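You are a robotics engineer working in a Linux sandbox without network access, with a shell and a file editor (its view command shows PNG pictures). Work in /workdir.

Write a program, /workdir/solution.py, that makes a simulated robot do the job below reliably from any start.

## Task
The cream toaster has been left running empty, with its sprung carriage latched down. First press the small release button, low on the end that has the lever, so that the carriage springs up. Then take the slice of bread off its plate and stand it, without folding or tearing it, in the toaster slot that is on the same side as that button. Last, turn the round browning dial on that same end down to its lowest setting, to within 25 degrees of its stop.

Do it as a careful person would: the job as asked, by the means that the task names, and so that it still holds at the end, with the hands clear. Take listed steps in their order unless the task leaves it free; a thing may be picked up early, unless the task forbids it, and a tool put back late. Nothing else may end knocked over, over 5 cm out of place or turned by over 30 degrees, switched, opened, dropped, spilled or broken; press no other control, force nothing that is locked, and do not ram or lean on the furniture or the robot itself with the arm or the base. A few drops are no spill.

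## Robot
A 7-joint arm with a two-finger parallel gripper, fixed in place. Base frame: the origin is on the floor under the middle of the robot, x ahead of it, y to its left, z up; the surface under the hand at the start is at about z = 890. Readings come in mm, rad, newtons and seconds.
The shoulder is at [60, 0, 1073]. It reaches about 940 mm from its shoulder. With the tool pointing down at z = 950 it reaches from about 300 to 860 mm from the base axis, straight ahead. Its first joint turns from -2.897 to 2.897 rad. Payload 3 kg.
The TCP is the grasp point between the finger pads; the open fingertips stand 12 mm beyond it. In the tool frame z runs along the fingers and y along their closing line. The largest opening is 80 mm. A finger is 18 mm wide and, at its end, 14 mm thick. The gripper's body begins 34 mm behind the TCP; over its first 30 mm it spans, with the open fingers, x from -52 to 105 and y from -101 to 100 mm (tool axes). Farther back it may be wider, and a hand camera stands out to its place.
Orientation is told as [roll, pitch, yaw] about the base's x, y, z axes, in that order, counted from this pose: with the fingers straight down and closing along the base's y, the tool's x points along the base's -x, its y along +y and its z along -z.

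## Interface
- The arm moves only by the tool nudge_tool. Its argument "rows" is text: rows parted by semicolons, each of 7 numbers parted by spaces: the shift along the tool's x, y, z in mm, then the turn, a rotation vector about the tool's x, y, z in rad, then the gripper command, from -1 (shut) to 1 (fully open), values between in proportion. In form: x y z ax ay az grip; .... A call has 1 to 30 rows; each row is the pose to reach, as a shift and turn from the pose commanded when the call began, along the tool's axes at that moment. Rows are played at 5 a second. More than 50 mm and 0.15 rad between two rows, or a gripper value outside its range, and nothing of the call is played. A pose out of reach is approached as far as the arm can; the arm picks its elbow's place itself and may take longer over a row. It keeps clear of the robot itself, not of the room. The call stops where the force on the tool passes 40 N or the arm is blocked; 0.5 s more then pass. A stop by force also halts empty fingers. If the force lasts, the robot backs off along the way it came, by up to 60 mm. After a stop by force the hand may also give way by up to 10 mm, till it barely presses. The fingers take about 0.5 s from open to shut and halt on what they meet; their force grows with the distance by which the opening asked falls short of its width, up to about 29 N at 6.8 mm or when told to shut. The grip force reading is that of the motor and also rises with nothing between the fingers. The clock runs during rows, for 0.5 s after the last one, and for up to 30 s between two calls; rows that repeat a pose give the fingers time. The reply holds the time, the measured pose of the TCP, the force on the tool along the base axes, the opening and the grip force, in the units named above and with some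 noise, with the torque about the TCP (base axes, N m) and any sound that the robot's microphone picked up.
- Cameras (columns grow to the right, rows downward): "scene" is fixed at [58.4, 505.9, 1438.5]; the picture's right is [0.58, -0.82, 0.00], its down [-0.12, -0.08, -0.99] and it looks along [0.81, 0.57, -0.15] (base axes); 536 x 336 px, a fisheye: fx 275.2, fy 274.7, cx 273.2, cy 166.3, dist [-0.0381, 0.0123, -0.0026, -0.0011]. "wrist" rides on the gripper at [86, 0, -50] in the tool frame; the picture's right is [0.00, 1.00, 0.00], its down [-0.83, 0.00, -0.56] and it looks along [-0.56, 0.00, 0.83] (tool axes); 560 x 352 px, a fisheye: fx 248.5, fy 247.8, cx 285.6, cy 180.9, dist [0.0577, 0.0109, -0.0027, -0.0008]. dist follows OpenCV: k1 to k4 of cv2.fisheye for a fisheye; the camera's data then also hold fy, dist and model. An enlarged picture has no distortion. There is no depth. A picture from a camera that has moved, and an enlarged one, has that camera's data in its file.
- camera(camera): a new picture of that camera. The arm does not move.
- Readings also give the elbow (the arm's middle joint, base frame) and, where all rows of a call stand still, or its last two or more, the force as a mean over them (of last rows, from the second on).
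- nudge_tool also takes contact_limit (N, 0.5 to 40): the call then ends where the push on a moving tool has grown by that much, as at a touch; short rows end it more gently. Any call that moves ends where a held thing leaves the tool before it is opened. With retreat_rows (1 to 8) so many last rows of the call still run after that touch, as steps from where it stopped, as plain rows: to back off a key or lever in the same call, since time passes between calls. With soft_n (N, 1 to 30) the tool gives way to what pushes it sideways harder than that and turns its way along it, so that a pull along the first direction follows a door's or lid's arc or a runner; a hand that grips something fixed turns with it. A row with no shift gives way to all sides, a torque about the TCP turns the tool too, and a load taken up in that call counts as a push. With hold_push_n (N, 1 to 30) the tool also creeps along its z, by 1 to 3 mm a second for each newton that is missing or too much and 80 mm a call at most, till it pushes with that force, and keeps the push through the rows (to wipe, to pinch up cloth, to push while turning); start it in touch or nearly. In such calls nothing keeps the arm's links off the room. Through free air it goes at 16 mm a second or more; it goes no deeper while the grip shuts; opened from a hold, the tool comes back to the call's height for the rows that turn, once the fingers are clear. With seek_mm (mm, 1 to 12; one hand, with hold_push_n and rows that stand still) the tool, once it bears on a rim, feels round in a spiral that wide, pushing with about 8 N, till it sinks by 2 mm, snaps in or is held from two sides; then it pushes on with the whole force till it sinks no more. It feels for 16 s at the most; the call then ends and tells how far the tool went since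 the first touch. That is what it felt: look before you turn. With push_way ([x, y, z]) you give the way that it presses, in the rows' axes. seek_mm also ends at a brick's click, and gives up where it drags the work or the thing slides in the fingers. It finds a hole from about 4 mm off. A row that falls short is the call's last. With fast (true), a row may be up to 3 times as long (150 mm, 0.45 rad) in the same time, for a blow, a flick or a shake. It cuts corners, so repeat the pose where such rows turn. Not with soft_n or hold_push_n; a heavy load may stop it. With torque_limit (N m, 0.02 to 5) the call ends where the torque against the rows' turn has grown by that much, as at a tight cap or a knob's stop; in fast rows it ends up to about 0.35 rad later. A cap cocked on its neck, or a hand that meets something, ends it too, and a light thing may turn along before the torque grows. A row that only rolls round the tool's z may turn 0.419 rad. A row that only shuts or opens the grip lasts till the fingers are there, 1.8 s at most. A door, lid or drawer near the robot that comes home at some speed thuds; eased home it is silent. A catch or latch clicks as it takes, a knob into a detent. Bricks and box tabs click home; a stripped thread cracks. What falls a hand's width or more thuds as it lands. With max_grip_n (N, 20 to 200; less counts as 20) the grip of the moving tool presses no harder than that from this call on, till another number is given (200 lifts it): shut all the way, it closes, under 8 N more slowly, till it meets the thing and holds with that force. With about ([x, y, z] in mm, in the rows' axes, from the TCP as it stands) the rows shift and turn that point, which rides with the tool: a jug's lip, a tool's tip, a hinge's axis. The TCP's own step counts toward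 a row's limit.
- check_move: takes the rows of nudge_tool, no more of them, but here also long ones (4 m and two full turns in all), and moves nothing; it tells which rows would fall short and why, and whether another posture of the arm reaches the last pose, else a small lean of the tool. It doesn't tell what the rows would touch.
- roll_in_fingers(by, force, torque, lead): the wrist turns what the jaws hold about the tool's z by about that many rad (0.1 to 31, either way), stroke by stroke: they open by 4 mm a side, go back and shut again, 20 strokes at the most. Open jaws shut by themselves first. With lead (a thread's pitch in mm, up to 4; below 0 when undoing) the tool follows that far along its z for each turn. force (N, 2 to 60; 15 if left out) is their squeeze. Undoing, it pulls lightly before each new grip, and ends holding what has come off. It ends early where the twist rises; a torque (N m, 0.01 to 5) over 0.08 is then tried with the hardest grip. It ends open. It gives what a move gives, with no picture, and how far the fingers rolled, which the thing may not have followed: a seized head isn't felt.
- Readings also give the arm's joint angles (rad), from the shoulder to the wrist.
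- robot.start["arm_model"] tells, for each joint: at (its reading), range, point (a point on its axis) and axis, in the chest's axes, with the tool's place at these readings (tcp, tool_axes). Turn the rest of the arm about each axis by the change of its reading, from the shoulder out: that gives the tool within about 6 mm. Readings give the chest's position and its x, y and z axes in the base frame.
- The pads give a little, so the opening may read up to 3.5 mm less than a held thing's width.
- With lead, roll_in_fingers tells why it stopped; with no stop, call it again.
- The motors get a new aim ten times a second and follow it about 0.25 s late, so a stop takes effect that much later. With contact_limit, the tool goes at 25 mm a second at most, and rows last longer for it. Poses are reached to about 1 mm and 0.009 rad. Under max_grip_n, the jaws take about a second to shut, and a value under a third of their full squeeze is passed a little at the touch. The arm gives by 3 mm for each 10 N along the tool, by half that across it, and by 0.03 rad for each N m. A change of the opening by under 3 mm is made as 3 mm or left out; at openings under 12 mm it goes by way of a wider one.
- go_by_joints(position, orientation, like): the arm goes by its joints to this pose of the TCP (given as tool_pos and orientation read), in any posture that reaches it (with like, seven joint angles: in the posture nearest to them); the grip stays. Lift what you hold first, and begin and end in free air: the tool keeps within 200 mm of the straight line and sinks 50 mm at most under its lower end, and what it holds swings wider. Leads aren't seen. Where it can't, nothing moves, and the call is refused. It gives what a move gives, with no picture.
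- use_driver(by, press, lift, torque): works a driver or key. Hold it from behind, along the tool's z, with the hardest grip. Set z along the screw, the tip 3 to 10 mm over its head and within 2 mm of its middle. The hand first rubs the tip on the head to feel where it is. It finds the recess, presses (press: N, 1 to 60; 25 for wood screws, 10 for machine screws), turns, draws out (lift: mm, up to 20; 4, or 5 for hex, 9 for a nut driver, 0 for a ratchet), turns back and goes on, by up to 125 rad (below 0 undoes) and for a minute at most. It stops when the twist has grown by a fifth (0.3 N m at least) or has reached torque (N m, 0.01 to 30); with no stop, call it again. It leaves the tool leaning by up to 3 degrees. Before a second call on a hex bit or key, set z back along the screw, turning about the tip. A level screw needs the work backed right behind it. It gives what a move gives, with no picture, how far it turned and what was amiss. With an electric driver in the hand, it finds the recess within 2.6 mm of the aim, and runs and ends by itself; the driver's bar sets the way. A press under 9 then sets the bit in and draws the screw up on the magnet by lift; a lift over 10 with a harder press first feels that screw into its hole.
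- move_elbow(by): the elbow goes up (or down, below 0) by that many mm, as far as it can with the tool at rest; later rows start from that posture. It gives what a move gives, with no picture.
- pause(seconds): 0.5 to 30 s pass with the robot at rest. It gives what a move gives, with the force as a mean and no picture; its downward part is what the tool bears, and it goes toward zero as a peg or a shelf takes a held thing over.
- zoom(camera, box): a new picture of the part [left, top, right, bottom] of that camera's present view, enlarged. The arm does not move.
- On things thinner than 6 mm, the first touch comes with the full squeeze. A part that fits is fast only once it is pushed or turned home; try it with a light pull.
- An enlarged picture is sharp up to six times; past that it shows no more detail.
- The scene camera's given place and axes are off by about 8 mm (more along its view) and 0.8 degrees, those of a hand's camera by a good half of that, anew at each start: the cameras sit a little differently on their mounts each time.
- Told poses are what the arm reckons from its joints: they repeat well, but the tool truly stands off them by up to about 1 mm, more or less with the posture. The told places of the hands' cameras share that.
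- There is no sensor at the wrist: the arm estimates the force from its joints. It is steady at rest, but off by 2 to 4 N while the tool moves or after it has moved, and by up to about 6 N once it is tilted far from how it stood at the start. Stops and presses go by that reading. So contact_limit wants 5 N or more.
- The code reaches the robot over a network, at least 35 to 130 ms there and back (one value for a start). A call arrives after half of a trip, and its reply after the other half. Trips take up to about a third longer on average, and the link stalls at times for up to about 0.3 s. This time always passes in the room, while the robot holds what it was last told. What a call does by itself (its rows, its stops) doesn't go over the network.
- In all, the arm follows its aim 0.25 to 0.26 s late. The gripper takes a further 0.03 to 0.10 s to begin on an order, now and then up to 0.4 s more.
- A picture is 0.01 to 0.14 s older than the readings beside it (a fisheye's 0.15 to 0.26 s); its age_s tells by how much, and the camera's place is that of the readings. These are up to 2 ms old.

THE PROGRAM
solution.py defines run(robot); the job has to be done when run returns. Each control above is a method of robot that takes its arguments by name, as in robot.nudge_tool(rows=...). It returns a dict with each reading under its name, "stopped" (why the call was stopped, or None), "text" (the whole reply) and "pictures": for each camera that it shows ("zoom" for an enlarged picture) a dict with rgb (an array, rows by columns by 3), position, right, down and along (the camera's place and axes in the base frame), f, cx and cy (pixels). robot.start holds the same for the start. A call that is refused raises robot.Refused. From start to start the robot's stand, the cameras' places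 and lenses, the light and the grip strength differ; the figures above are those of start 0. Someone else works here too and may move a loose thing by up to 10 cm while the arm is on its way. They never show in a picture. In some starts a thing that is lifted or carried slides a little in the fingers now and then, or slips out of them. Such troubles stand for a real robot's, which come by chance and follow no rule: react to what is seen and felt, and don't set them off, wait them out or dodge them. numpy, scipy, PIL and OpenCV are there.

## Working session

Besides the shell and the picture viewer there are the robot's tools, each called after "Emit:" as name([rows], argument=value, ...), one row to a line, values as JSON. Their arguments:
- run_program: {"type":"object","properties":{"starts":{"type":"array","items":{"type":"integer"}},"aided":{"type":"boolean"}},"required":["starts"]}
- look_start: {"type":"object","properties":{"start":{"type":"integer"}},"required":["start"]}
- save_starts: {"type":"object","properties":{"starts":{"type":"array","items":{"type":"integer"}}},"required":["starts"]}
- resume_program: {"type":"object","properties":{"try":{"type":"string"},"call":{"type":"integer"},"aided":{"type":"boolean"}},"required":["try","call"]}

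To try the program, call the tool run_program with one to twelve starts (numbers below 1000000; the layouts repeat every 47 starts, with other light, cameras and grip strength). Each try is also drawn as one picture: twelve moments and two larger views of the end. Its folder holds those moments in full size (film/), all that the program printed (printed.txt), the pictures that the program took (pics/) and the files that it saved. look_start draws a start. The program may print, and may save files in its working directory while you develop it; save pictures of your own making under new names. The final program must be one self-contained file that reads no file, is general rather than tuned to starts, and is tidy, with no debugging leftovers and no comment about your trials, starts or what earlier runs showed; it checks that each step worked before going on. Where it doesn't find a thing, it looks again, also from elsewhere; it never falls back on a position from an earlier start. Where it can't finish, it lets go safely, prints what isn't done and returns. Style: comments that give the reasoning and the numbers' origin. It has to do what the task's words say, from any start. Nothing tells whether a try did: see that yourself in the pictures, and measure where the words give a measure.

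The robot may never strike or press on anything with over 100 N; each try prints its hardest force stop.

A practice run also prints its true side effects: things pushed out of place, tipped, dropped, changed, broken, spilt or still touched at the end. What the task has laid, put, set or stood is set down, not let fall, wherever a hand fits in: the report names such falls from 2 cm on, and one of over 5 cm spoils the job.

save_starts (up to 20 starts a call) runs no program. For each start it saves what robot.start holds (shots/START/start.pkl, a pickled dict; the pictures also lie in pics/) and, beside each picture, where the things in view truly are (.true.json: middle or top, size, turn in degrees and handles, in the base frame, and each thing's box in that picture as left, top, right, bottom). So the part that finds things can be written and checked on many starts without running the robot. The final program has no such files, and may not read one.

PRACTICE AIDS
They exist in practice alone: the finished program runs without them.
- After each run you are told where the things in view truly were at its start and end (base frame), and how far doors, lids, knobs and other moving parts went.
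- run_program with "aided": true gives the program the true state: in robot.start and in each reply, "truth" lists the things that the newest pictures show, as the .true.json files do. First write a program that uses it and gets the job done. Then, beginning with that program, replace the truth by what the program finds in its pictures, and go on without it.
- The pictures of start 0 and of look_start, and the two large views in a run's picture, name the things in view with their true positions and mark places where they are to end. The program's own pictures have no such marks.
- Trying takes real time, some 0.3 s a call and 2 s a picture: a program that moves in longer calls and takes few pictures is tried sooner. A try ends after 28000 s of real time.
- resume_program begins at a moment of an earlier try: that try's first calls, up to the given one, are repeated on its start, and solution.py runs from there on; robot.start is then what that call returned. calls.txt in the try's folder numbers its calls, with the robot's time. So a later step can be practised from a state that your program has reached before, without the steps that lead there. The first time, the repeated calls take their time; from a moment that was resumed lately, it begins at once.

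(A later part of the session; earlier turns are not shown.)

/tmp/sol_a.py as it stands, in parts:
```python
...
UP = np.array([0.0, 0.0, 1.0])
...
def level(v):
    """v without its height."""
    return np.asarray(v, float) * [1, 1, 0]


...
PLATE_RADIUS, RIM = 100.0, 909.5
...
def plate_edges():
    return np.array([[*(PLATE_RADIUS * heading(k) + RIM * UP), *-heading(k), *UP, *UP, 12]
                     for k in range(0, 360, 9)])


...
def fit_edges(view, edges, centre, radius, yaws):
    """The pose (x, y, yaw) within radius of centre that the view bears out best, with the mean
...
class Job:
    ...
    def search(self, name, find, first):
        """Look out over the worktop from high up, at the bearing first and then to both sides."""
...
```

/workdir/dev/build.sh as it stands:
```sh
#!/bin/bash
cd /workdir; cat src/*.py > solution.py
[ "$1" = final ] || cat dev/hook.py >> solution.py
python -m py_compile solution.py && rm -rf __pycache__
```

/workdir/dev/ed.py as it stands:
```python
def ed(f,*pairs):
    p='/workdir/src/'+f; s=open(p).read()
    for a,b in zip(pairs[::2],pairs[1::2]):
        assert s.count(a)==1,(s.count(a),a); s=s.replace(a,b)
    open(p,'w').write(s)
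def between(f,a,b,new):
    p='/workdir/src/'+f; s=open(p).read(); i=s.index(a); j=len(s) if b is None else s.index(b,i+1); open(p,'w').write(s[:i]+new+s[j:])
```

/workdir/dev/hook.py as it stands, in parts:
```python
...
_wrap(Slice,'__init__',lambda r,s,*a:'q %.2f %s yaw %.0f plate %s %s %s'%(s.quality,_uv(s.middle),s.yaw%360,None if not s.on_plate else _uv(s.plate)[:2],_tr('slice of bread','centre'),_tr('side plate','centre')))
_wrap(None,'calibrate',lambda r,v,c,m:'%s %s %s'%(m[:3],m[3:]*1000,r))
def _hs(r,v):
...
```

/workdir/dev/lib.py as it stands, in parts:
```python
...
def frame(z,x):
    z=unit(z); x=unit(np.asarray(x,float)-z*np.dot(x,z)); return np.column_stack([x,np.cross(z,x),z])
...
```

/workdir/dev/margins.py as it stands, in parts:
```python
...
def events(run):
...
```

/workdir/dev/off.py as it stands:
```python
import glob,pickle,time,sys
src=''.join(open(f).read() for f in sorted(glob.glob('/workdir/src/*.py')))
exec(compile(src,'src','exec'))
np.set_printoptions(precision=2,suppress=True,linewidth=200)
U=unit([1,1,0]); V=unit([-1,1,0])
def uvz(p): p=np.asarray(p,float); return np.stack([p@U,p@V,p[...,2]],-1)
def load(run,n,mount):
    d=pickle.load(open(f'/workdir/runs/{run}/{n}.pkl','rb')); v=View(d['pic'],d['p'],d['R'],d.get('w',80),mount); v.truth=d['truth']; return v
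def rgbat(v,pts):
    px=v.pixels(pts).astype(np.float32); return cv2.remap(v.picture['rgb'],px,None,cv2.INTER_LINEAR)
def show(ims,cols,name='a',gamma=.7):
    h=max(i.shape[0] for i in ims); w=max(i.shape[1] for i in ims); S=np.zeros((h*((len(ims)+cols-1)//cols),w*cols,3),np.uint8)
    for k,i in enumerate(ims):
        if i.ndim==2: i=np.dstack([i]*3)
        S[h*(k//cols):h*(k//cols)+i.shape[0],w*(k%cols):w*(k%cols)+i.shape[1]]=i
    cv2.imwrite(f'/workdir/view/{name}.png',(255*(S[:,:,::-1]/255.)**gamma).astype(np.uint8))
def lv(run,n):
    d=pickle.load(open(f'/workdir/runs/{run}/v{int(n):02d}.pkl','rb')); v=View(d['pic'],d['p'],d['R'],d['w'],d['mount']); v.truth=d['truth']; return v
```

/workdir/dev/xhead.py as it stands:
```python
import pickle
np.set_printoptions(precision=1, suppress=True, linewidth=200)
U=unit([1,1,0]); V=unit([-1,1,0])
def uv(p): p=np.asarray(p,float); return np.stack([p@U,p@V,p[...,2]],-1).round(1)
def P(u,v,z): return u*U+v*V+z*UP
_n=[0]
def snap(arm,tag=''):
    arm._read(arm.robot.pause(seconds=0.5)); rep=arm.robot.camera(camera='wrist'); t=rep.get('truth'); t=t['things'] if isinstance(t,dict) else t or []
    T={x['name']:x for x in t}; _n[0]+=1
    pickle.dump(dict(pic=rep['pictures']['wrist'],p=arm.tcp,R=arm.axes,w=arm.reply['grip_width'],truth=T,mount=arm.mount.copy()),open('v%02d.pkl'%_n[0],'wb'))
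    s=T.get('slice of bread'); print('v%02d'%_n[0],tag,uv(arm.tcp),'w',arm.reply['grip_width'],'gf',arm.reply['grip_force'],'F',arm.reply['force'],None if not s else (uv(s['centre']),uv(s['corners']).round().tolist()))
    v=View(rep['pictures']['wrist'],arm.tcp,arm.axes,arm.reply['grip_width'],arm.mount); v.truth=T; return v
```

```bash
cd /workdir
cat > /tmp/a.py <<'E'
import sys; sys.path.insert(0,'/workdir/dev')
from margins import *
for d in sorted(glob.glob('/workdir/runs/01[89]*')):
    run=d.split('/')[-1]; o=[]
    for k,n,l in events(run):
        if k!='Slice': continue
        v=lv(run,n); m=re.search(r'q (\S+) \[(\S+), (\S+),',l); c=float(m[2])*U+float(m[3])*V+RIM*UP
        if v.tcp[2]>1200: continue
        pose,ct,cn=fit_edges(v,plate_edges(),c,180,[0]); o.append('%.2f/%d(%d)'%(ct,cn,np.linalg.norm(level(pose-c))))
    # false fit: bare worktop left of the plate, in the lowest calibration view
    v=lv(run,4); pose,ct,cn=fit_edges(v,plate_edges(),c+400*V,108,[0]); print(run,*o,' false %.2f/%d'%(ct,cn))
E
python /tmp/a.py; grep -h calibrate runs/01[789]*/log.txt | awk '{printf "%.2f ", $NF}'
```

```text
018_start10 0.76/40(1) 0.73/33(1) 0.54/40(66)  false 0.11/40
018_start11 0.78/40(1) 0.82/31(1) 0.63/39(65)  false 0.11/40
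018_start12 0.80/40(1) 0.82/31(1) 0.77/40(23) 0.82/40(22) 0.80/33(22) 0.63/40(69)  false 0.12/40
018_start13 0.75/40(0) 0.70/30(2) 0.51/40(65)  false 0.12/28
018_start14 0.69/40(0) 0.63/33(2) 0.57/40(71)  false 0.11/29
018_start15 0.73/40(0) 0.72/33(2) 0.57/40(68)  false 0.11/28
018_start16 0.81/40(1) 0.81/33(0) 0.64/40(66)  false 0.12/40
018_start17 0.78/40(1) 0.82/33(1) 0.63/40(68)  false 0.12/40
018_start18 0.77/40(0) 0.70/32(2) 0.57/40(66)  false 0.12/40
018_start9 0.76/40(0) 0.81/32(0) 0.63/40(70)  false 0.11/40
019_start1000 0.76/40(0) 0.75/33(2) 0.55/40(68)  false 0.13/28
019_start19 0.70/40(0) 0.66/32(2) 0.53/40(65)  false 0.09/40
019_start20 0.73/40(0) 0.67/32(2) 0.59/40(70)  false 0.10/40
019_start2001 0.71/40(0) 0.73/32(0) 0.56/39(69)  false 0.22/5
019_start21 0.80/40(0) 0.82/32(1) 0.65/40(68)  false 0.13/40
019_start22 0.74/40(0) 0.68/31(2) 0.55/40(68)  false 0.11/36
019_start24 0.73/40(0) 0.71/31(2) 0.51/40(64)  false 0.10/40
019_start25 0.77/40(0) 0.79/32(0) 0.60/40(71)  false 0.13/40
019_start30002 0.72/40(0) 0.78/31(1) 0.55/40(66)  false 0.10/40
019_start400003 0.69/40(0) 0.69/32(0) 0.49/40(68)  false 0.12/28
0.22 0.22 0.27 0.22 0.23 0.23 0.24 0.25 0.24 0.24 0.26 0.24 0.23 0.26 0.26 0.22 0.26 0.22 0.23 0.26 0.23 0.21 0.24 0.20 
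```

```bash
cd /workdir && cat > src/10_base.py <<'E'
"""Release the toaster's carriage, stand the slice in the button's slot, turn the dial down.

The wrist camera finds everything: shape models of the toaster, the plate and the slice are fitted
to its pictures, first from high up and once more just before each touch, because things may be
moved meanwhile. Lengths are in mm, angles in degrees, places in the base frame. The things' sizes
are measured from pictures rectified onto their faces; the hand's sizes are those of the task.
"""
import cv2
import numpy as np
from scipy.spatial.transform import Rotation

UP = np.array([0.0, 0.0, 1.0])
WORKTOP = 890.0                    # its height, as the task gives it


class Trouble(Exception):
    """A step can't be finished."""


# ------------------------------------------------------------------ geometry

def unit(v):
    return np.asarray(v, float) / np.linalg.norm(v)


def level(v):
    """v without its height."""
    return np.asarray(v, float) * [1, 1, 0]


def apart(p, q):
    """The level distance between two points."""
    return np.linalg.norm(level(p - q), axis=-1)


def heading(angle):
    return np.array([np.cos(np.radians(angle)), np.sin(np.radians(angle)), 0.0])


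def bearing(v):
    return np.degrees(np.arctan2(v[1], v[0]))


def turn(axis, angle):
    return Rotation.from_rotvec(np.radians(angle) * unit(axis)).as_matrix()


def plane(centre, half, step):
    """A level square grid of points round centre."""
    x, y = np.meshgrid(*[np.arange(-half, half + step / 2, step)] * 2)
    return centre + np.dstack([x, y, 0 * x])


def past_circle(point, way, middle, radius):
    """How far point lies beyond where its line along way leaves the circle; below 0 inside."""
    off = point - middle
    return off @ way - np.sqrt(max((off @ way) ** 2 - off @ off + radius ** 2, 0))


def tool_axes(ahead, pitch, camera=None):
    """Axes of a tool that points along the level direction ahead, pitch degrees downward.

    The camera sits on the tool's +x side. It trails below the tool, with the jaws closing level,
    unless camera gives another direction for it.
    """
    z = np.cos(np.radians(pitch)) * ahead - np.sin(np.radians(pitch)) * UP
    x = -ahead if camera is None else camera
    x = unit(x - z * (x @ z))
    return np.column_stack([x, np.cross(z, x), z])
E
cat > src/30_view.py <<'E'


# ------------------------------------------------------------------ pictures

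class View:
    """A picture of the wrist camera, with the tool's pose and opening at that time."""

    def __init__(self, picture, tcp, axes, opening, mount):
        self.picture, self.tcp, self.axes, self.mount = picture, tcp, axes, mount
        self.fisheye = picture.get("model") == "fisheye"
        self.focal = np.array([picture["f"], picture.get("fy", picture["f"])])
        self.middle = np.array([picture["cx"], picture["cy"]])
        # Logarithms make contrasts the same under any light; the 8 calms the grain in the dark.
        colour = np.log(picture["rgb"].astype(np.float32) + 8)
        self.light = colour.mean(axis=2)
        self.warmth = colour[..., 0] - colour[..., 2]
        hidden = self._hidden(opening)
        self.light[hidden] = self.warmth[hidden] = np.nan

    def camera(self):
        """The camera's place and axes, corrected by the mount's error (shift, turn; tool axes)."""
        told = np.column_stack([self.picture[k] for k in ("right", "down", "along")])
        return (self.picture["position"] + self.axes @ self.mount[:3],
                Rotation.from_rotvec(self.axes @ self.mount[3:]).as_matrix() @ told)

    def _bend(self, angle):
        return np.polyval([*self.picture["dist"][::-1], 1], angle ** 2)

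    def _hidden(self, opening):
        """Pixels that show the hand itself or the dim border of the lens's circle."""
        rows, columns = self.light.shape
        c = (np.dstack(np.meshgrid(np.arange(columns), np.arange(rows))) - self.middle) / self.focal
        off = np.linalg.norm(c, axis=2) + 1e-9
        angle = np.arctan(off)
        for _ in range(6 if self.fisheye else 0):
            angle = off / self._bend(angle)
        place, axes = self.camera()
        rays = np.dstack([c * (np.sin(angle) / off)[..., None], np.cos(angle)]) @ axes.T @ self.axes
        eye = (place - self.tcp) @ self.axes
        # Where each ray meets the fingers' near flank (tool x = 9); their links widen backwards.
        reach = (9 - eye[0]) / np.minimum(rays[..., 0], -1e-6)
        y, z = np.abs(eye[1] + reach * rays[..., 1]), eye[2] + reach * rays[..., 2]
        finger = (z < 16) & (y > 0.4 * opening - 6) & (y < opening / 2 + 20 + 1.1 * (12 - z))
        return finger | (z < -22) | (angle > np.radians(64))

    def pixels(self, points):
        place, axes = self.camera()
        c = ((points - place) @ axes).astype(np.float32)
        if self.fisheye:
            off = np.hypot(c[..., 0], c[..., 1]) + 1e-6
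            angle = np.minimum(np.arctan2(off, c[..., 2]), 1.5)
            scale = angle * self._bend(angle) / off
        else:
            scale = 1 / np.maximum(c[..., 2], 1e-3)
        return c[..., :2] * scale[..., None] * self.focal + self.middle

    def sample(self, image, points):
        """The image's values at points in space; NaN where this view doesn't show them."""
        px = self.pixels(points).astype(np.float32).reshape(-1, 2)
        rows = np.pad(px, ((0, -len(px) % 512), (0, 0))).reshape(-1, 512, 2)  # remap wants a sheet
        values = cv2.remap(image, rows, None, cv2.INTER_LINEAR, borderValue=np.nan)
        return values.ravel()[:len(px)].reshape(points.shape[:-1])

    def brown(self, points):
        """Crust is 0.6 to 0.9 warmer than the room's middle tone, whatever the colour cast."""
        return self.sample(self.warmth, points) - np.nanmedian(self.warmth) > 0.4


def blur(image, sigma):
    """Gaussian blur that leaves NaN pixels out."""
    known = np.isfinite(image).astype(np.float32)
    return (cv2.GaussianBlur(np.nan_to_num(image), (0, 0), sigma)
            / (cv2.GaussianBlur(known, (0, 0), sigma) + 1e-6))


def calibrate(views, centre, mount):
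    """Find the error of the camera's mount, several mm, and write it into mount.

    The worktop's veins must land on the same spots when the views are laid onto its plane.
    Coarse to fine, this solves for the shift and turn that make them agree. Reflections and
    standing things disagree whatever the mount, so each patch counts by how well it matches.
    """
    spread = np.array([4, 4, 4, 0.008, 0.008, 0.008])     # the task's figures, in mm and rad
    for step in (6, 6, 6, 4, 4, 3, 3, 2, 2, 1.5, 1.5, 1.5):
        points = plane(level(centre) + WORKTOP * UP, 260, step)
        layers = []
        for view in views:
            image = view.sample(view.light, points)
            veins = blur(image, 1) - blur(image, 4)
            veins /= np.sqrt(blur(veins ** 2, 6)) + 0.01
            veins[np.isnan(image)] = np.nan
            dy, dx = np.gradient(veins, step)
            # Moving the ray by m moves its hit on the plane by m - ray * m_z / ray_z.
            ray = points - view.camera()[0]
            slope = np.dstack([dx, dy, -(dx * ray[..., 0] + dy * ray[..., 1]) / ray[..., 2]])
            layers.append((veins, np.dstack([slope @ view.axes, np.cross(ray, slope) @ view.axes])))
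        normal, pull = np.diag(spread ** -2.0), -mount / spread ** 2
        for i, (a, change_a) in enumerate(layers):
            for b, change_b in layers[:i]:
                shared = np.isfinite(change_a[..., 0] + change_b[..., 0] + a + b)
                weight = 0.05 * np.clip(blur(a * b, 6)[shared], 0, 1) ** 4
                change = (change_a - change_b)[shared]
                normal += change.T @ (change * weight[:, None])
                pull += change.T @ ((a - b)[shared] * weight)
        mount += np.linalg.solve(normal, pull)
E
cat > src/40_things.py <<'E'


# ------------------------------------------------------------------ rigid things, by their edges

# On the toaster, a runs inward from the middle of the lever's end, b sideways toward the button,
# and z is the height.
HALF_LENGTH, HALF_WIDTH, TOP, CARRIAGE = 135.0, 84.0, 1080.0, 1010.0
SLOT_B, BUTTON_B, DIAL_B, CONTROLS_Z = 28.0, 30.0, -30.0, 928.0
BUTTON_OUT, DIAL_OUT = 4.0, 12.0           # how far they stand out of the shell
PLATE_RADIUS, RIM = 100.0, 909.5
PLATE_PROFILE = ([58, 74, 84, 94, 100], [896, 901, 904.5, 909, 910])     # radius, height


def edge(point, bright, reach, normal=UP, second=None):
    """A point on a dark-to-bright edge: the way to the bright side, how far from it both sides
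    keep their shade, and the normals that must face the camera for it to show."""
    return [*point, *bright, *normal, *(normal if second is None else second), reach]


def toaster_edges(hand):
    """The toaster's edges round its middle; hand is 1 with the button on the left, else -1."""
    a, b, z = np.diag([1, hand, 1])
    edges = []
    for s in (-1, 1):
        # The chrome round the slots may mirror light or dark, so both of its borders are listed.
        for side, end in ((44, 84), (52, 91.5)):
            edges += [edge(k * a + s * side * b + TOP * z, s * b, 16) for k in (-70, -25, 25, 70)]
            edges += [edge(s * end * a + k * b + TOP * z, s * a, 16) for k in (-28, 28)]
        # The cream shell ends on a black plinth.
        edges += [edge(s * 134.5 * a + k * b + 906.5 * z, z, 15, s * a) for k in (-40, -15, 15, 40)]
        edges += [edge(k * a + s * HALF_WIDTH * b + 906.5 * z, z, 15, s * b)
                  for k in (-75, -25, 25, 75)]
        # The lever runs in a slit 6.5 mm wide.
        edges += [edge(-133 * a + s * 3.2 * b + k * z, s * b, 3, -a) for k in (992, 1004, 1016)]
    # A knob's outline is its foot on the side toward the camera, and its tip on the far side.
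    for middle, radius, out in ((DIAL_B, 11, DIAL_OUT), (BUTTON_B, 6, BUTTON_OUT)):
        for angle in np.radians(np.arange(22.5, 360, 45)):
            n = np.cos(angle) * b + np.sin(angle) * z
            foot = -HALF_LENGTH * a + middle * b + CONTROLS_Z * z + radius * n
            edges += [edge(foot, n, 0.7 * radius, -a, n),
                      edge(foot - out * a, n, 0.7 * radius, -a, -n)]
    return np.array(edges)


def edge_contrasts(view, edges, poses, offset):
    """For poses (x, y, yaw): the contrast, from -1 to 1, across each edge; NaN if it is hidden."""
    cos, sin = np.cos(np.radians(poses[:, 2:])), np.sin(np.radians(poses[:, 2:]))

    def turned(v):
        return np.dstack([cos * v[:, 0] - sin * v[:, 1], sin * v[:, 0] + cos * v[:, 1],
                          0 * cos + v[:, 2]])

    points = turned(edges[:, :3]) + level(poses)[:, None]
    sight = view.camera()[0] - points
    distance = np.linalg.norm(sight, axis=2)
    gap = np.minimum(np.maximum(offset, distance / view.focal[0]), edges[:, 12])  # a pixel at least
    across = turned(edges[:, 3:6]) * gap[..., None]
    contrast = np.tanh(view.sample(view.light, points + across)
                       - view.sample(view.light, points - across))
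    shows = (((turned(edges[:, 6:9]) * sight).sum(axis=2) > 0.2 * distance)
             & ((turned(edges[:, 9:12]) * sight).sum(axis=2) > 0))
    return np.where(shows, contrast, np.nan)


def fit_edges(view, edges, centre, radius, yaws):
    """The pose (x, y, yaw) within radius of centre that the view bears out best, with the mean
    contrast of its edges and their number. The best few of a coarse grid are each refined."""
    def merit(poses, offset):
        # An edge that should show and doesn't counts against the pose.
        return np.nansum(edge_contrasts(view, edges, poses, offset) - 0.1, axis=1)

    spots = level(plane(centre, radius, 12).reshape(-1, 3))
    in_sight = np.isfinite(view.sample(view.light, spots + edges[:, 2].mean() * UP))
    spots = spots[in_sight | (apart(spots, centre) < 150)]
    poses = np.concatenate([spots + yaw * UP for yaw in yaws])
    merits = np.concatenate([merit(poses[k:k + 2000], 15) for k in range(0, len(poses), 2000)])
    near = np.mgrid[-2:3, -2:3, -2:3].reshape(3, -1).T * [1, 1, 0.6 * (len(yaws) > 1)]
    near = np.unique(near, axis=0)
    fits = []
    for _ in range(8):
        pose = poses[np.argmax(merits)]
        merits[np.linalg.norm(poses - pose, axis=1) < 30] = -np.inf
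        for step in (6, 4, 2.5, 1.5, 1, 0.6, 0.3):
            pose = (pose + step * near)[np.argmax(merit(pose + step * near, 1.2 * step))]
        fits.append(pose)
    pose = fits[np.argmax(merit(np.array(fits), 2))]
    contrast = edge_contrasts(view, edges, pose[None], 2)[0]
    count = np.isfinite(contrast).sum()
    return pose, np.nansum(contrast) / max(count, 1), count


def find_plate(view, centre, radius):
    """The middle of the plate, or None. Its rim gives a contrast of 0.5 or more, veins 0.15."""
    edges = np.array([edge(PLATE_RADIUS * heading(k) + RIM * UP, -heading(k), 12)
                      for k in range(0, 360, 9)])
    pose, contrast, count = fit_edges(view, edges, centre, radius, [0])
    return level(pose) if contrast > 0.3 and count >= 15 else None


def find_front_edge(view, yaw):
    """A point on the worktop's front edge and the way outward, or None. Seen from in front, the
    dark stone and its shadow end 60 mm under the top, where the pale cupboard begins."""
    edges = np.array([edge((0, k, WORKTOP - 60), (-1, 0, 0), 12) for k in range(-200, 201, 16)])
    centre = view.camera()[0] + 100 * heading(yaw)
    pose, contrast, count = fit_edges(view, edges, centre, 108, yaw + np.arange(-30, 31, 10))
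    return (level(pose), -heading(pose[2])) if contrast > 0.3 and count >= 12 else None


class Toaster:
    """The toaster as a view shows it within radius of centre."""

    def __init__(self, view, centre, radius, yaws=range(0, 360, 12), hands=(1, -1)):
        fits = []
        for hand in hands:
            pose, contrast, count = fit_edges(view, toaster_edges(hand), centre, radius, yaws)
            fits.append(((contrast - 0.1) * count, hand, pose, contrast))
        self.merit, self.hand, pose, self.contrast = max(fits, key=lambda fit: fit[0])
        self.middle, self.yaw = level(pose), pose[2]
        self.inward, self.side = heading(self.yaw), self.hand * heading(self.yaw + 90)
        # The toaster scores 10 to 25, chance fits on other things under 5.
        self.found = self.merit > 7

    def at(self, a, b, z):
        return self.middle + (a - HALF_LENGTH) * self.inward + b * self.side + z * UP

    def clearance(self, point):
        """The level distance of point from the toaster's footprint."""
        off = np.abs([(point - self.middle) @ way for way in (self.inward, self.side)])
        return np.linalg.norm(np.maximum(off - [HALF_LENGTH, HALF_WIDTH], 0))

    def again(self, view):
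        """The same toaster in a new view."""
        return Toaster(view, self.middle, MOVED, self.yaw + np.arange(-30, 31, 10), [self.hand])

    def nearby(self, view):
        """The best fit in a close view that starts from this pose and keeps its yaw."""
        return Toaster(view, self.middle, 0, [self.yaw], [self.hand])

    def seems_unmoved(self, view):
        """Close views judge the toaster's place well across it, but poorly along it."""
        near = self.nearby(view)
        shift = near.middle - self.middle
        return near.contrast > 0.3 and abs(shift @ self.side) < 5 and abs(shift @ self.inward) < 20

    def carriage_is_up(self, view):
        """The black lever (34 mm wide) hides the cream on both sides of its slit, at z = 970
        when latched and 75 mm higher when free."""
        b, z = np.meshgrid([-12, -9, 9, 12], [-3, 0, 3])
        spots = self.at(-15, b[..., None], z[..., None])
        low, high = (np.nanmean(view.sample(view.light, spots + k * UP)) for k in (970, 1045))
        return low - high > 0.3

    def dial_angle(self, view):
        """The angle of the dial's white mark, clockwise from the lowest setting at twelve o'clock,
        or None. The scale spans 250 degrees; the count breaks in the middle of the rest."""
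        angles = np.arange(-54, 306, 2)
        right = -self.hand * np.sin(np.radians(angles))[:, None, None]
        high = np.cos(np.radians(angles))[:, None, None]
        radii = np.arange(5, 8.6, 0.5)[:, None]
        spokes = self.at(-DIAL_OUT, DIAL_B + radii * right, CONTROLS_Z + radii * high)
        light = view.sample(view.light, spokes).mean(axis=1)
        light = sum(np.roll(light, k) for k in range(-3, 4)) / 7
        return float(angles[np.argmax(light)]) if light.max() - np.median(light) > 0.3 else None
E
python - <<'E'
import sys; sys.path.insert(0,'/workdir/dev')
from ed import *
ed('10_base.py','''WORKTOP = 890.0                    # its height, as the task gives it
''','''WORKTOP = 890.0        # its height, as the task gives it
MOVED = 132.0          # how far round its last place a thing is sought; it may be moved by 100 mm
''')
E
cat > src/50_slice.py <<'E'


# ------------------------------------------------------------------ the slice, by its crust

# The middle line of the crust on the slice's face (one half; x runs toward the loaf's crown).
HALF_OUTLINE = [(-55.5, 0), (-55.8, 36), (-52.5, 43), (-46.5, 47), (-36, 48.7), (-20, 47.7),
                (0, 48), (14, 47), (25, 52.8), (34, 54.6), (43, 50.7), (49.5, 43), (53, 33),
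                (55.5, 17)]
OUTLINE = np.array(HALF_OUTLINE + [(55.7, 0)] + [(x, -y) for x, y in HALF_OUTLINE[:0:-1]])
CORNERS = np.array([(-53, 44.5), (45.5, 49.5), (45.5, -49.5), (-53, -44.5)])
THICKNESS = 12.0


def match_slice(view, centre, slope, radius, step, yaws):
    """The best (quality, middle, yaw) of the outline on a sloping plane through centre."""
    reach = 72                                 # half the slice's diagonal
    points = plane(centre, radius + reach, step)
    points[..., 2] += (points - centre) @ slope
    # Crust is a band under 18 mm wide that is warmer than both its sides.
    crust = cv2.morphologyEx(np.nan_to_num(view.sample(view.warmth, points)), cv2.MORPH_TOPHAT,
                             np.ones([int(18 / step) | 1] * 2, np.uint8))
    crust = np.clip(crust / 0.3, 0, 1)
    # Crumb is plain and about as bright as anything in the room.
    light = np.nan_to_num(view.sample(view.light, points)) - np.nanpercentile(view.light, 95)
    crumb = np.float32(np.clip((light + 1.0) / 0.4, 0, 1) * (1 - crust))
    crust = cv2.GaussianBlur(cv2.dilate(crust, np.ones((3, 3), np.uint8)), (0, 0), 0.7)
    half, best = int(reach / step), (-1.0, centre, 0.0)
    for yaw in yaws:
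        outline = OUTLINE @ turn(UP, yaw)[:2, :2].T / step
        line, inside = np.zeros((2, 2 * half + 1, 2 * half + 1), np.float32)
        cv2.polylines(line, [np.int32(16 * (outline + half))], True, 1, shift=4)
        cv2.fillPoly(inside, [np.int32(16 * (0.85 * outline + half))], 1, shift=4)
        quality = (cv2.matchTemplate(crust, line / line.sum(), cv2.TM_CCORR)
                   * cv2.matchTemplate(crumb, inside / inside.sum(), cv2.TM_CCORR) ** 2)
        row, column = np.unravel_index(np.argmax(quality), quality.shape)
        if quality[row, column] > best[0]:
            best = (quality[row, column], points[row + half, column + half], yaw)
    return best


class Slice:
    """The lying slice as a view shows it within radius of centre, and the plate if that is near."""

    def __init__(self, view, centre, radius):
        centre, slope = level(centre) + RIM * UP, np.zeros(3)
        _, centre, yaw = match_slice(view, centre, slope, radius, 2.5, range(0, 360, 6))
        self.plate = find_plate(view, centre, PLATE_RADIUS + 80)
        self.on_plate = self.plate is not None and apart(centre, self.plate) < PLATE_RADIUS - 5
        if self.on_plate:
            # Off the plate's middle it rides up on the rim: by 12 mm and 1 in 5.5 when 70 mm off.
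            slope = 0.0026 * level(centre - self.plate)
            centre = centre + 0.165 * apart(centre, self.plate) * UP
        else:
            centre = level(centre) + (WORKTOP + THICKNESS) * UP
        # The four sides look much alike at the coarse scale, so all four turns are tried again.
        yaws = [yaw + quarter + k for quarter in (0, 90, 180, 270) for k in np.arange(-6, 7, 1.5)]
        self.quality, centre, self.yaw = match_slice(view, centre, slope, 14, 1.0, yaws)
        self.middle = level(centre)
        self.corners, self.outline = (self.middle + shape @ turn(UP, self.yaw).T[:2]
                                      for shape in (CORNERS, OUTLINE))
        # A slice scores 0.5 to 0.95, the worktop's veins and other things under 0.3.
        self.found = self.quality > 0.4


def held_slice(view):
    """The camera sees a held slice edge-on, as a band of crust that runs out from the jaws to the
    next corner. Gives the tool's (x, y) of the band's end at tool z = 28, or None without one."""
    y, x = np.meshgrid(np.arange(-30, 30.1, 0.5), np.arange(22, 90, 0.5))
    brown = np.uint8(view.brown(view.tcp + np.dstack([x, y, 0 * x + 28]) @ view.axes.T))
    brown = cv2.morphologyEx(brown, cv2.MORPH_OPEN, np.ones((5, 13), np.uint8))  # half as thick
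    count, labels, stats, _ = cv2.connectedComponentsWithStats(brown)
    bands = [k for k in range(1, count)
             if stats[k, cv2.CC_STAT_TOP] == 0 and stats[k, cv2.CC_STAT_HEIGHT] > 40]
    if not bands:
        return None
    band = labels == max(bands, key=lambda k: stats[k, cv2.CC_STAT_AREA])
    end = x[band].max()
    return np.array([end, y[band & (x > end - 8)].mean()])


def slice_stands(view, toaster):
    """Whether a view from the side shows 60 mm of crust where a seated slice has its top edge:
    100 to 110 mm above the carriage, give or take its lean."""
    a, z = np.meshgrid(np.arange(45, 225.0), CARRIAGE + np.arange(88, 125.0))
    brown = view.brown(toaster.at(a[..., None], SLOT_B, z[..., None]))
    return (brown.sum(axis=0) >= 3).sum() > 60
E
cat > src/60_arm.py <<'E'


# ------------------------------------------------------------------ the arm

OPEN = 80.0
PINCH = 3.0                                # holds the crumb with 3 to 5 N; 7 N would dent it
TIP = 12.0                                 # from the TCP to the fingertips
LEADING_EDGE = np.array([-9.0, 0.0, TIP])  # of the fingertips, when the tool is pitched forward


class Arm:
    """Moves given in the base frame, on top of nudge_tool."""

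    def __init__(self, robot):
        self.robot, self.opening, self.mount = robot, OPEN, np.zeros(6)
        self._read(robot.start)

    def _read(self, reply):
        self.reply, self.tcp = reply, np.array(reply["tool_pos"], float)
        self.axes = Rotation.from_euler("xyz", reply["orientation"]).as_matrix() * [-1, 1, -1]

    def _swing(self, axes):
        return Rotation.from_matrix(self.axes.T @ axes).as_rotvec()

    def play(self, steps, **options):
        """Go through steps of (tcp, axes, opening). True unless the robot stopped on the way."""
        for first in range(0, len(steps), 30):
            part = steps[first:first + 30]
            rows = "; ".join("%.2f %.2f %.2f %.4f %.4f %.4f %.3f" % (
                *(tcp - self.tcp) @ self.axes, *self._swing(axes), 2 * opening / OPEN - 1)
                for tcp, axes, opening in part)
            self.opening = part[-1][2]
            self._read(self.robot.nudge_tool(rows=rows, **options))
            if self.reply["stopped"]:
                return False
        return True

    def move(self, tcp=None, axes=None, opening=None, stride=40.0, rest=0, **options):
        """Go straight, stride mm a row, then stand for rest rows. True if the tool got there."""
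        tcp = self.tcp if tcp is None else tcp
        axes = self.axes if axes is None else axes
        opening = self.opening if opening is None else opening
        for _ in range(4):
            shift, swing = tcp - self.tcp, self._swing(axes)
            count = int(max(np.linalg.norm(shift) / stride, np.linalg.norm(swing) / 0.11)) + 1
            steps = [(self.tcp + k * shift, self.axes @ Rotation.from_rotvec(k * swing).as_matrix(),
                      opening) for k in np.arange(1, count + 1) / count]
            if self.play(steps + steps[-1:] * rest, **options):
                return self.is_at(tcp, axes)
            # Crumb that yields in the pinch is also reported as a thing that has left the tool,
            # so the move goes on, and whether the slice is still there is checked afterwards.
            if "left the tool" not in self.reply["stopped"]:
                break
        return False

    def is_at(self, tcp, axes):
        return np.linalg.norm(tcp - self.tcp) < 4 and np.linalg.norm(self._swing(axes)) < 0.04

    def rise(self, height):
        if self.tcp[2] < height:
            self.move(level(self.tcp) + height * UP)

    def grip(self, opening):
        self.move(opening=opening, rest=1)

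    def look(self):
        # A picture is up to 0.26 s older than its pose, and the arm settles 0.25 s late.
        self._read(self.robot.pause(seconds=0.5))
        picture = self.robot.camera(camera="wrist")["pictures"]["wrist"]
        return View(picture, self.tcp, self.axes, self.reply["grip_width"], self.mount)

    def holds_slice(self):
        """By feel (empty jaws read under 0.3 N), and by eye before it is given up for lost."""
        return self.opening == PINCH and (self.reply["grip_force"] > 1.2
                                          or held_slice(self.look()) is not None)


class Scoop:
    """Poses of a hand that reaches along ahead under a corner of the slice which stands out over
    an edge. foot lies under that edge, 30 mm lower than the corner."""

    PITCH = 41                             # any flatter, and the hand's body meets the worktop

    def __init__(self, foot, ahead):
        self.foot, self.ahead = foot, ahead
        across = np.cross(UP, ahead)
        # With the camera toward the base, the wrist's last joint stays far from its ends.
        self.camera = -np.sign(across @ foot) * across
        self.axes = self.pitched(self.PITCH)
        self.upper_jaw = np.sign(self.axes[2, 1])
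        # The lower finger rises as the jaws close, so the corner is bent up only gently.
        self.closing = [self.step(*step) for step in (
            (-4, 20), (-4, 25, 70), (-3, 30, 58), (-1, 35, 46), (2, 39, 34), (4, 43, 24),
            (6, 46, 16))]

    def pitched(self, pitch):
        return tool_axes(self.ahead, pitch, self.camera)

    def step(self, past, height, opening=OPEN):
        """The lower finger's inner tip that far past the edge and that high above foot."""
        tip = self.foot + past * self.ahead + height * UP
        return tip + self.axes @ [0, self.upper_jaw * opening / 2, -TIP], self.axes, opening
E
cat > src/70_job.py <<'E'


# ------------------------------------------------------------------ the job

HIGH = 1260.0          # the fingers, and a slice that hangs 125 mm from them, clear all things here
# At this pitch the fingertips reach the controls, 38 mm above the worktop, while the camera stays
# off the worktop and the hand's body off the lever.
CONTROL_PITCH = 50
OVERHANG = 38.0        # over the plate's rim: a finger fits under the corner, and nothing tips
SUPPORT = 18.0         # how far the slice's middle stays inside the worktop's edge
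ASIDE = 130.0          # any nearer the front of the base, the elbow can't fold enough for a scoop


class Job:
    def __init__(self, robot):
        self.arm = Arm(robot)
        # Where things were last seen.
        self.toaster = self.slice_near = self.plate = self.front_edge = None
        self.upper_jaw = 1

    # ---- finding things

    def search(self, kind):
        """Look out over the worktop from high up, first ahead and then to both sides."""
        arm = self.arm
        arm.rise(HIGH - 60)
        for aim in bearing(arm.tcp) + np.array([0, -35, 35, -70, 70]):
            now = bearing(arm.tcp)
            for way in np.linspace(now, aim, int(abs(aim - now) / 40) + 2)[1:]:    # round the base
                arm.move(380 * heading(way) + HIGH * UP, tool_axes(heading(way), 72), OPEN)
            thing = kind(arm.look(), 650 * heading(aim), 420)
            if thing.found:
                return thing
        raise Trouble(f"the {kind.__name__.lower()} is nowhere to be seen")

    def view_from(self, a, b, z, pitch, skew=0):
        """A view from a place given in the toaster's measures. It needn't be reached exactly."""
        ahead = heading(self.toaster.yaw + self.toaster.hand * skew)
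        self.arm.move(self.toaster.at(a, b, z), tool_axes(ahead, pitch))
        return self.arm.look()

    def update_toaster(self, view):
        """Take over the toaster's pose from the view. Gives its shift, or None if it isn't seen."""
        before, seen = self.toaster, self.toaster.again(view)
        if not seen.found:
            return None
        self.toaster = seen
        return max(apart(seen.at(a, 0, 0), before.at(a, 0, 0)) for a in (0, HALF_LENGTH))

    def sight_toaster(self, b=0):
        """Measure the toaster from where its top and its end both show, wherever it is now."""
        for _ in range(4):
            view = self.view_from(-90, b, HIGH, 76)
            shift = self.update_toaster(view)
            if shift is not None and shift < 30:
                return view
            if shift is None and self.arm.holds_slice():
                b = -b                         # the slice may be hiding it
            elif shift is None:
                self.toaster = self.search(Toaster)
        raise Trouble("the toaster can't be made out")

    def calibrate_camera(self):
        """Three turns of the hand over the bare worktop before the toaster, and a low view."""
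        views = [self.sight_toaster()]
        views += [self.view_from(-150, b, 1180, 85, skew) for b, skew in ((90, -45), (-90, 45))]
        views.append(self.view_from(-150, 0, 1090, 65))
        calibrate(views, self.toaster.at(-100, 0, 0), self.arm.mount)
        self.update_toaster(views[-1])

    def face_controls(self):
        """Stand before the lever's end and measure it. From here the controls are seen steeply
        enough to give their distance to about 2 mm."""
        for _ in range(4):
            view = self.view_from(-130, 0, 1030, 60)
            shift = self.update_toaster(view)
            if shift is not None and shift < 15:
                return view
            if shift is None:
                self.arm.rise(HIGH)
                self.sight_toaster()
        raise Trouble("the toaster's controls can't be made out")

    def close_in(self, b):
        """Go to 55 mm before the controls. Gives the view there, or None if the toaster has been
        moved meanwhile."""
        view = self.view_from(-55, b, CONTROLS_Z + 30, CONTROL_PITCH)
        return view if self.toaster.seems_unmoved(view) else None

    def sight_slice(self):
        """Measure the lying slice from straight above, wherever it is now."""
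        arm = self.arm
        for _ in range(5):
            aim = self.search(Slice).middle if self.slice_near is None else self.slice_near
            height = TOP + (-10 if self.toaster.clearance(aim) > 170 else 80)
            arm.rise(height)
            # The camera looks forward past the fingers; this puts the slice mid-picture.
            arm.move(aim - 10 * unit(aim) + height * UP, tool_axes(unit(aim), 90), OPEN)
            seen = Slice(arm.look(), aim, MOVED)
            self.slice_near = seen.middle if seen.found else None
            if seen.found and apart(seen.middle, aim) < 30:
                self.plate = self.plate if seen.plate is None else seen.plate
                return seen
        raise Trouble("the slice can't be made out")

    def sight_front_edge(self):
        """The camera has to be out in front of the worktop, as near to the base as it gets."""
        inward, side = self.toaster.inward, self.toaster.side
        self.arm.rise(TOP + 70)
        for b in (0, 120, -120):
            self.arm.move(330 * inward + b * side + (TOP + 70) * UP, tool_axes(inward, 90), OPEN)
            front_edge = find_front_edge(self.arm.look(), self.toaster.yaw)
            if front_edge is not None:
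                return front_edge
        raise Trouble("the slice is off its plate, and the worktop's edge can't be made out")

    # ---- step 1: the button

    def press_button(self, deeper):
        arm, toaster = self.arm, self.toaster
        axes = tool_axes(toaster.inward, CONTROL_PITCH)

        def tip_at(a):
            # 4 mm off the button's middle, away from the lever, which shoots up past the hand.
            return toaster.at(a, BUTTON_B + 4, CONTROLS_Z + 1) - axes @ LEADING_EDGE

        arm.move(tip_at(-28), axes, 0, stride=15, rest=2)
        # The button is home after 2 mm and would then shove the toaster, so the last stretch
        # goes by single millimetres until the carriage is heard or the push is felt.
        if arm.move(tip_at(-BUTTON_OUT - 4), axes, stride=5, contact_limit=8):
            rest_force = np.array(arm.reply["force"])
            for a in np.arange(-BUTTON_OUT - 3, 2.5 + deeper):
                arm.move(tip_at(a), axes, rest=1)
                push = (rest_force - arm.reply["force"]) @ toaster.inward
                if "heard" in arm.reply["text"] or arm.reply["stopped"] or push > 12:
                    break
        arm.move(tip_at(-50) + 20 * UP, axes, stride=20)
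        arm.opening = OPEN

    def release_carriage(self):
        self.toaster = self.search(Toaster)
        self.calibrate_camera()
        for tries_left in range(4, -1, -1):
            view = self.face_controls()
            if self.toaster.carriage_is_up(view):
                return
            if tries_left and self.close_in(0) is not None:
                self.press_button(deeper=4 - tries_left)
        raise Trouble("the carriage stays down")

    # ---- step 2: the slice

    def awkwardness(self, middle, out):
        """Of a scoop that comes from the direction out. The arm scoops most easily across its own
        line of reach, from a little on the near side, and the hand needs 30 cm of room there."""
        crowded = min(self.toaster.clearance(middle + k * out) for k in (150, 300)) < 130
        return abs(np.degrees(np.arccos(np.clip(out @ unit(middle), -1, 1))) - 105) + 40 * crowded

    def push_slice(self, seen, out, distance):
        """Cradle the rear corner between the open fingers and slide the slice along out."""
        arm, across, axes = self.arm, np.cross(UP, out), tool_axes(-out, 90)
        crust = np.linspace(seen.outline, np.roll(seen.outline, 1, axis=0), 20).reshape(-1, 3)
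        crust -= seen.middle

        def meetings(offset):
            """Where each finger (18 mm wide, 40 to 54 mm off the hand's middle) meets the crust."""
            return [(crust[s * (crust @ across - offset) > 39] @ out).min() - 9 for s in (-1, 1)]

        # Both fingers should meet it at once, or the slice would turn.
        offset = min(np.arange(-10, 10.1, 0.5), key=lambda offset: np.ptp(meetings(offset)))
        first, last = min(meetings(offset)) - 8, np.mean(meetings(offset)) + 1 + distance

        def tcp_at(along):
            """The fingertips skim the plate's slope."""
            spot = seen.middle + along * out + offset * across
            feet = np.array([spot + x * out + y * across for x in (-9, 9) for y in (-54, 54)])
            floor = np.interp(apart(feet, seen.plate).max(), *PLATE_PROFILE)
            return spot + (max(floor + 1.5, 899) + TIP) * UP

        arm.move(seen.middle + (first + 25) * out + (RIM + 90) * UP, axes, OPEN)
        now = Slice(arm.look(), seen.middle, MOVED)
        if not now.found or apart(now.middle, seen.middle) > 8:
            return
        if (arm.move(tcp_at(first) + 18 * UP, axes, stride=25)
                and arm.move(tcp_at(first), axes, stride=3, contact_limit=6)):
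            way = np.linspace(first, last, int(last - first) // 4 + 2)
            arm.play([(tcp_at(along), axes, OPEN) for along in way], contact_limit=6)
            self.slice_near = seen.middle + distance * out
        arm.move(arm.tcp - 4 * out + 3 * UP)
        arm.move(arm.tcp + 40 * UP, stride=20)

    def drag_slice(self, seen):
        """Two fingertips, sunk 4 mm into the crumb (3 N), take the slice along in place and turn.
        It goes round the plate to the worktop's front edge and ends square to it."""
        arm, (on_edge, outward) = self.arm, self.front_edge
        along, detour, spot = np.cross(UP, outward), 0, np.zeros(3)
        if self.plate is not None:
            along *= np.sign((seen.middle - self.plate) @ along)
            detour = max(PLATE_RADIUS + 80 - (seen.middle - self.plate) @ along, 0)
            spot = 20 * unit(seen.middle - self.plate)     # the other end may lie on the rim
        clear = seen.middle + detour * along
        goal = (on_edge @ outward - SUPPORT) * outward + max(clear @ along, ASIDE) * along
        spin = turn(UP, (bearing(outward) - seen.yaw + 45) % 90 - 45)
        # From the TCP the hand reaches 101 mm to both sides and 52 mm inward.
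        if min(self.toaster.clearance(place + spot + k * along)
               for place in (seen.middle, clear) for k in (-50, 0, 50)) < 55:
            raise Trouble("the slice lies too near the toaster to be reached")
        axes = tool_axes(-outward, 90)
        spot = spot + (WORKTOP + THICKNESS - 4 + TIP) * UP
        arm.move(seen.middle + spot + 160 * UP, axes, 36)
        arm.move(seen.middle + spot + 35 * UP, axes, stride=25)
        if (arm.move(seen.middle + spot, axes, stride=4, contact_limit=10)
                and arm.move(clear + spot, axes, stride=5, contact_limit=10)
                and arm.move(goal + spin @ spot, spin @ axes, stride=5, contact_limit=10)):
            self.slice_near = goal
        arm.move(arm.tcp + 40 * UP, stride=10)

    def scoop_slice(self, scoop, plate=None):
        """Slip one finger under the overhanging corner, lift it and pinch it by its faces."""
        arm = self.arm
        arm.move(scoop.step(-60, 130)[0], scoop.pitched(90), OPEN)
        if not arm.move(*scoop.step(-60, 90)):
            return
        if plate is not None:
            now = find_plate(arm.look(), plate, 24)
            if now is None or apart(now, plate) > 7:
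                return
        if not (arm.move(*scoop.step(-57, 30), stride=20)
                and arm.move(*scoop.step(-50, 15), stride=4, contact_limit=8)
                and arm.move(*scoop.step(-4, 15), stride=5, contact_limit=8)):
            arm.move(arm.tcp - 50 * scoop.ahead + 10 * UP, stride=15)
            return
        arm.play(scoop.closing)
        for opening in (12, 9, 6, PINCH):      # closing in one go would overshoot
            arm.grip(opening)
        self.upper_jaw, pinched_at = scoop.upper_jaw, arm.tcp
        # Up and forward, so that the slice swings in under the hand without being dragged.
        for forward, up, pitch in ((30, 45, 65), (50, 115, 90)):
            arm.move(pinched_at + forward * scoop.ahead + up * UP, scoop.pitched(pitch), stride=15)

    def work_on_plate(self, seen):
        """Push the slice up the plate's slope until a corner stands out; scoop it once one does."""
        def cost(corner):
            return (self.awkwardness(seen.middle, unit(corner - seen.middle))
                    - 0.5 * apart(corner, seen.plate))

        corner = min(seen.corners, key=cost)
        out = unit(corner - seen.middle)
        # The least overhang across the finger's width counts.
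        overhang = min(past_circle(corner + k * np.cross(UP, out), out, seen.plate, PLATE_RADIUS)
                       for k in (-9, 0, 9))
        if overhang < OVERHANG - 8:
            self.push_slice(seen, out, OVERHANG - overhang)
        else:
            # A longer corner than this would reach the hand's body.
            foot = corner - min(overhang, OVERHANG + 4) * out + WORKTOP * UP
            self.scoop_slice(Scoop(foot, -out), seen.plate)

    def work_on_worktop(self, seen):
        """Drag a slice that is off its plate to the front edge; scoop it once it is there."""
        if self.front_edge is None:
            self.front_edge = self.sight_front_edge()
            return
        on_edge, outward = self.front_edge
        # Of the two front corners, the one further from the base leaves the arm more room.
        corner = max(sorted(seen.corners, key=outward.dot)[2:], key=np.linalg.norm)
        out = unit(corner - seen.middle)
        if ((on_edge - seen.middle) @ outward > SUPPORT + 8 or abs(out @ outward - 0.7) > 0.15
                or abs(seen.middle @ np.cross(UP, outward)) < ASIDE - 15):
            self.drag_slice(seen)
        else:
            # Coming in at 45 degrees, the finger's flank meets the edge 9 mm before its middle.
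            overhang = (corner - on_edge) @ outward / (out @ outward) - 9
            self.scoop_slice(Scoop(corner - overhang * out + (WORKTOP - 32) * UP, -out))

    def take_slice(self):
        """The slice is wider than the jaws open, so it has to be taken by its faces, at a corner
        that stands out over an edge. Each round looks afresh and does the next thing for that."""
        for _ in range(10):
            seen = self.sight_slice()
            if seen.on_plate:
                self.work_on_plate(seen)
            else:
                self.work_on_worktop(seen)
            if self.arm.holds_slice():
                return
        raise Trouble("the slice can't be picked up")

    def insert_slice(self):
        """Carry the slice over and stand it on the carriage, unless it is lost or won't go in."""
        arm = self.arm
        side = np.copysign(130, (arm.tcp - self.toaster.middle) @ self.toaster.side)
        arm.rise(TOP + 70)
        self.sight_toaster(side)
        for dodge in (0, 4, -4, 0):
            if not arm.holds_slice():
                return
            # At this pitch the camera clears the toaster's top, and the slice hangs 25 degrees off
            # upright with its middle 26 mm ahead of the TCP. It will roll back onto its edge, so
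            # it goes in 6 mm past the slot's middle. It stays bent some 3 mm toward the finger
            # that lifted it.
            axes = tool_axes(self.toaster.inward, 52)
            slot = self.toaster.at(HALF_LENGTH - 20, SLOT_B, 0)
            slot = slot + (3 + dodge) * self.upper_jaw * axes[:, 1]
            above = slot + (TOP + 155) * UP
            arm.move(above - 150 * self.toaster.inward, axes, stride=25)     # in line with the slot
            arm.move(above, axes, stride=25)
            view = arm.look()
            hanging = held_slice(view)
            if hanging is None:
                return
            if not self.toaster.seems_unmoved(view):
                before = self.toaster
                self.sight_toaster(side)
                if apart(self.toaster.middle, before.middle) > 4:
                    continue
                arm.move(above, axes, stride=25)
            # The further the slice has slid out of the jaws, the further out its next corner shows.
            hang = np.clip(110 + 2.4 * (hanging[0] - 76.5), 105, 140)
            arm.move(slot + (TOP + hang + 8) * UP, axes, stride=15)
            arm.move(slot + (TOP + hang - 22) * UP, axes, stride=6)
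            # A corner that has missed the slot has bent or swung the slice by now.
            entered = held_slice(arm.look())
            if entered is not None and np.abs(entered - hanging).max() < 6:
                arm.move(slot + (CARRIAGE + hang + 2) * UP, axes, stride=6, rest=1)
                arm.move(opening=34, rest=3)
                arm.move(arm.tcp - 50 * axes[:, 2], stride=12)
                return
            arm.move(above, axes, stride=15)

    def lay_back(self):
        """Lay the held slice on its plate, or else before the toaster: the scoop, run backwards."""
        arm = self.arm
        place = self.toaster.at(-130, 0, 0) if self.plate is None else self.plate
        arm.rise(HIGH)
        arm.move(place + HIGH * UP, tool_axes(unit(place), 90))
        plate = find_plate(arm.look(), place, MOVED)
        self.slice_near = place = place if plate is None else plate
        out = min(map(heading, range(0, 360, 15)), key=lambda out: self.awkwardness(place, out))
        scoop = Scoop(place + PLATE_RADIUS * out + WORKTOP * UP, -out)
        # The lowest corner, 120 mm from the TCP, lands in the middle, and the hand arcs round it.
        for back, up, pitch in ((-25, 220, 90), (-25, 145, 90), (5, 125, 90), (40, 112, 75),
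                                (75, 88, 58)):
            arm.move(place + back * out + (WORKTOP + up) * UP, scoop.pitched(pitch), stride=15)
        arm.move(*scoop.closing[-1][:2], stride=10)
        arm.play(scoop.closing[::-1] + [scoop.step(-back, 15) for back in (4, 15, 30, 45)])
        arm.move(*scoop.step(-57, 40))

    def slice_is_in(self):
        """Look at the slot from one side, and from the other as well before doubting it."""
        self.arm.rise(HIGH - 30)
        self.arm.opening = OPEN
        return any(slice_stands(self.view_from(50, -170 * s, HIGH - 30, 70, 55 * s), self.toaster)
                   for s in (1, -1))

    def load_slice(self):
        for _ in range(4):
            self.take_slice()
            self.insert_slice()
            if self.arm.holds_slice():
                self.lay_back()                # a new grip may suit the slot better
            elif self.slice_is_in():
                return
        raise Trouble("the slice doesn't go into the slot")

    # ---- step 3: the dial

    def turn_dial(self, angle):
        """Take the dial (22 mm wide) by its sides and turn it anticlockwise by angle."""
        arm, toaster = self.arm, self.toaster

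        def step(swing, gap, opening):
            """The hand swung clockwise round the dial's axis, its tips gap mm off the shell."""
            axes = turn(toaster.inward, swing) @ tool_axes(toaster.inward, CONTROL_PITCH)
            return toaster.at(-gap, DIAL_B, CONTROLS_Z) - axes @ LEADING_EDGE, axes, opening

        # The hand's ends come near the worktop beyond 18 degrees either way, so it takes several
        # strokes. They add up to the angle read, so the stop isn't forced.
        strokes = int(np.ceil(angle / 36))
        swings = np.linspace(1, -1, 10) * angle / strokes / 2
        arm.move(*step(swings[0], 25, 40), stride=15)
        if arm.move(*step(swings[0], 3, 40), stride=4, contact_limit=8):
            for stroke in range(strokes):
                if stroke:
                    arm.play([step(swing, 3, 40) for swing in swings[-2::-1]])
                arm.grip(18)
                arm.play([step(swing, 3, 18) for swing in swings[1:]], torque_limit=0.6)
                arm.grip(40)
        arm.move(*step(0, 30, 40), stride=10)
        arm.opening = OPEN

    def turn_dial_down(self):
        self.sight_toaster()
        for tries_left in range(4, -1, -1):
            self.face_controls()
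            view = self.close_in(DIAL_B)
            angle = None if view is None else self.toaster.nearby(view).dial_angle(view)
            # The mark is read to about 4 degrees, so this is well within the 25 asked for.
            if angle is not None and angle < 12:
                return
            if angle is not None and tries_left:
                self.turn_dial(angle)
        raise Trouble("the dial doesn't come down to its stop")

    # ---- the end

    def withdraw(self):
        """Put down what is still held and take the hand clear of everything."""
        arm = self.arm
        if arm.holds_slice():
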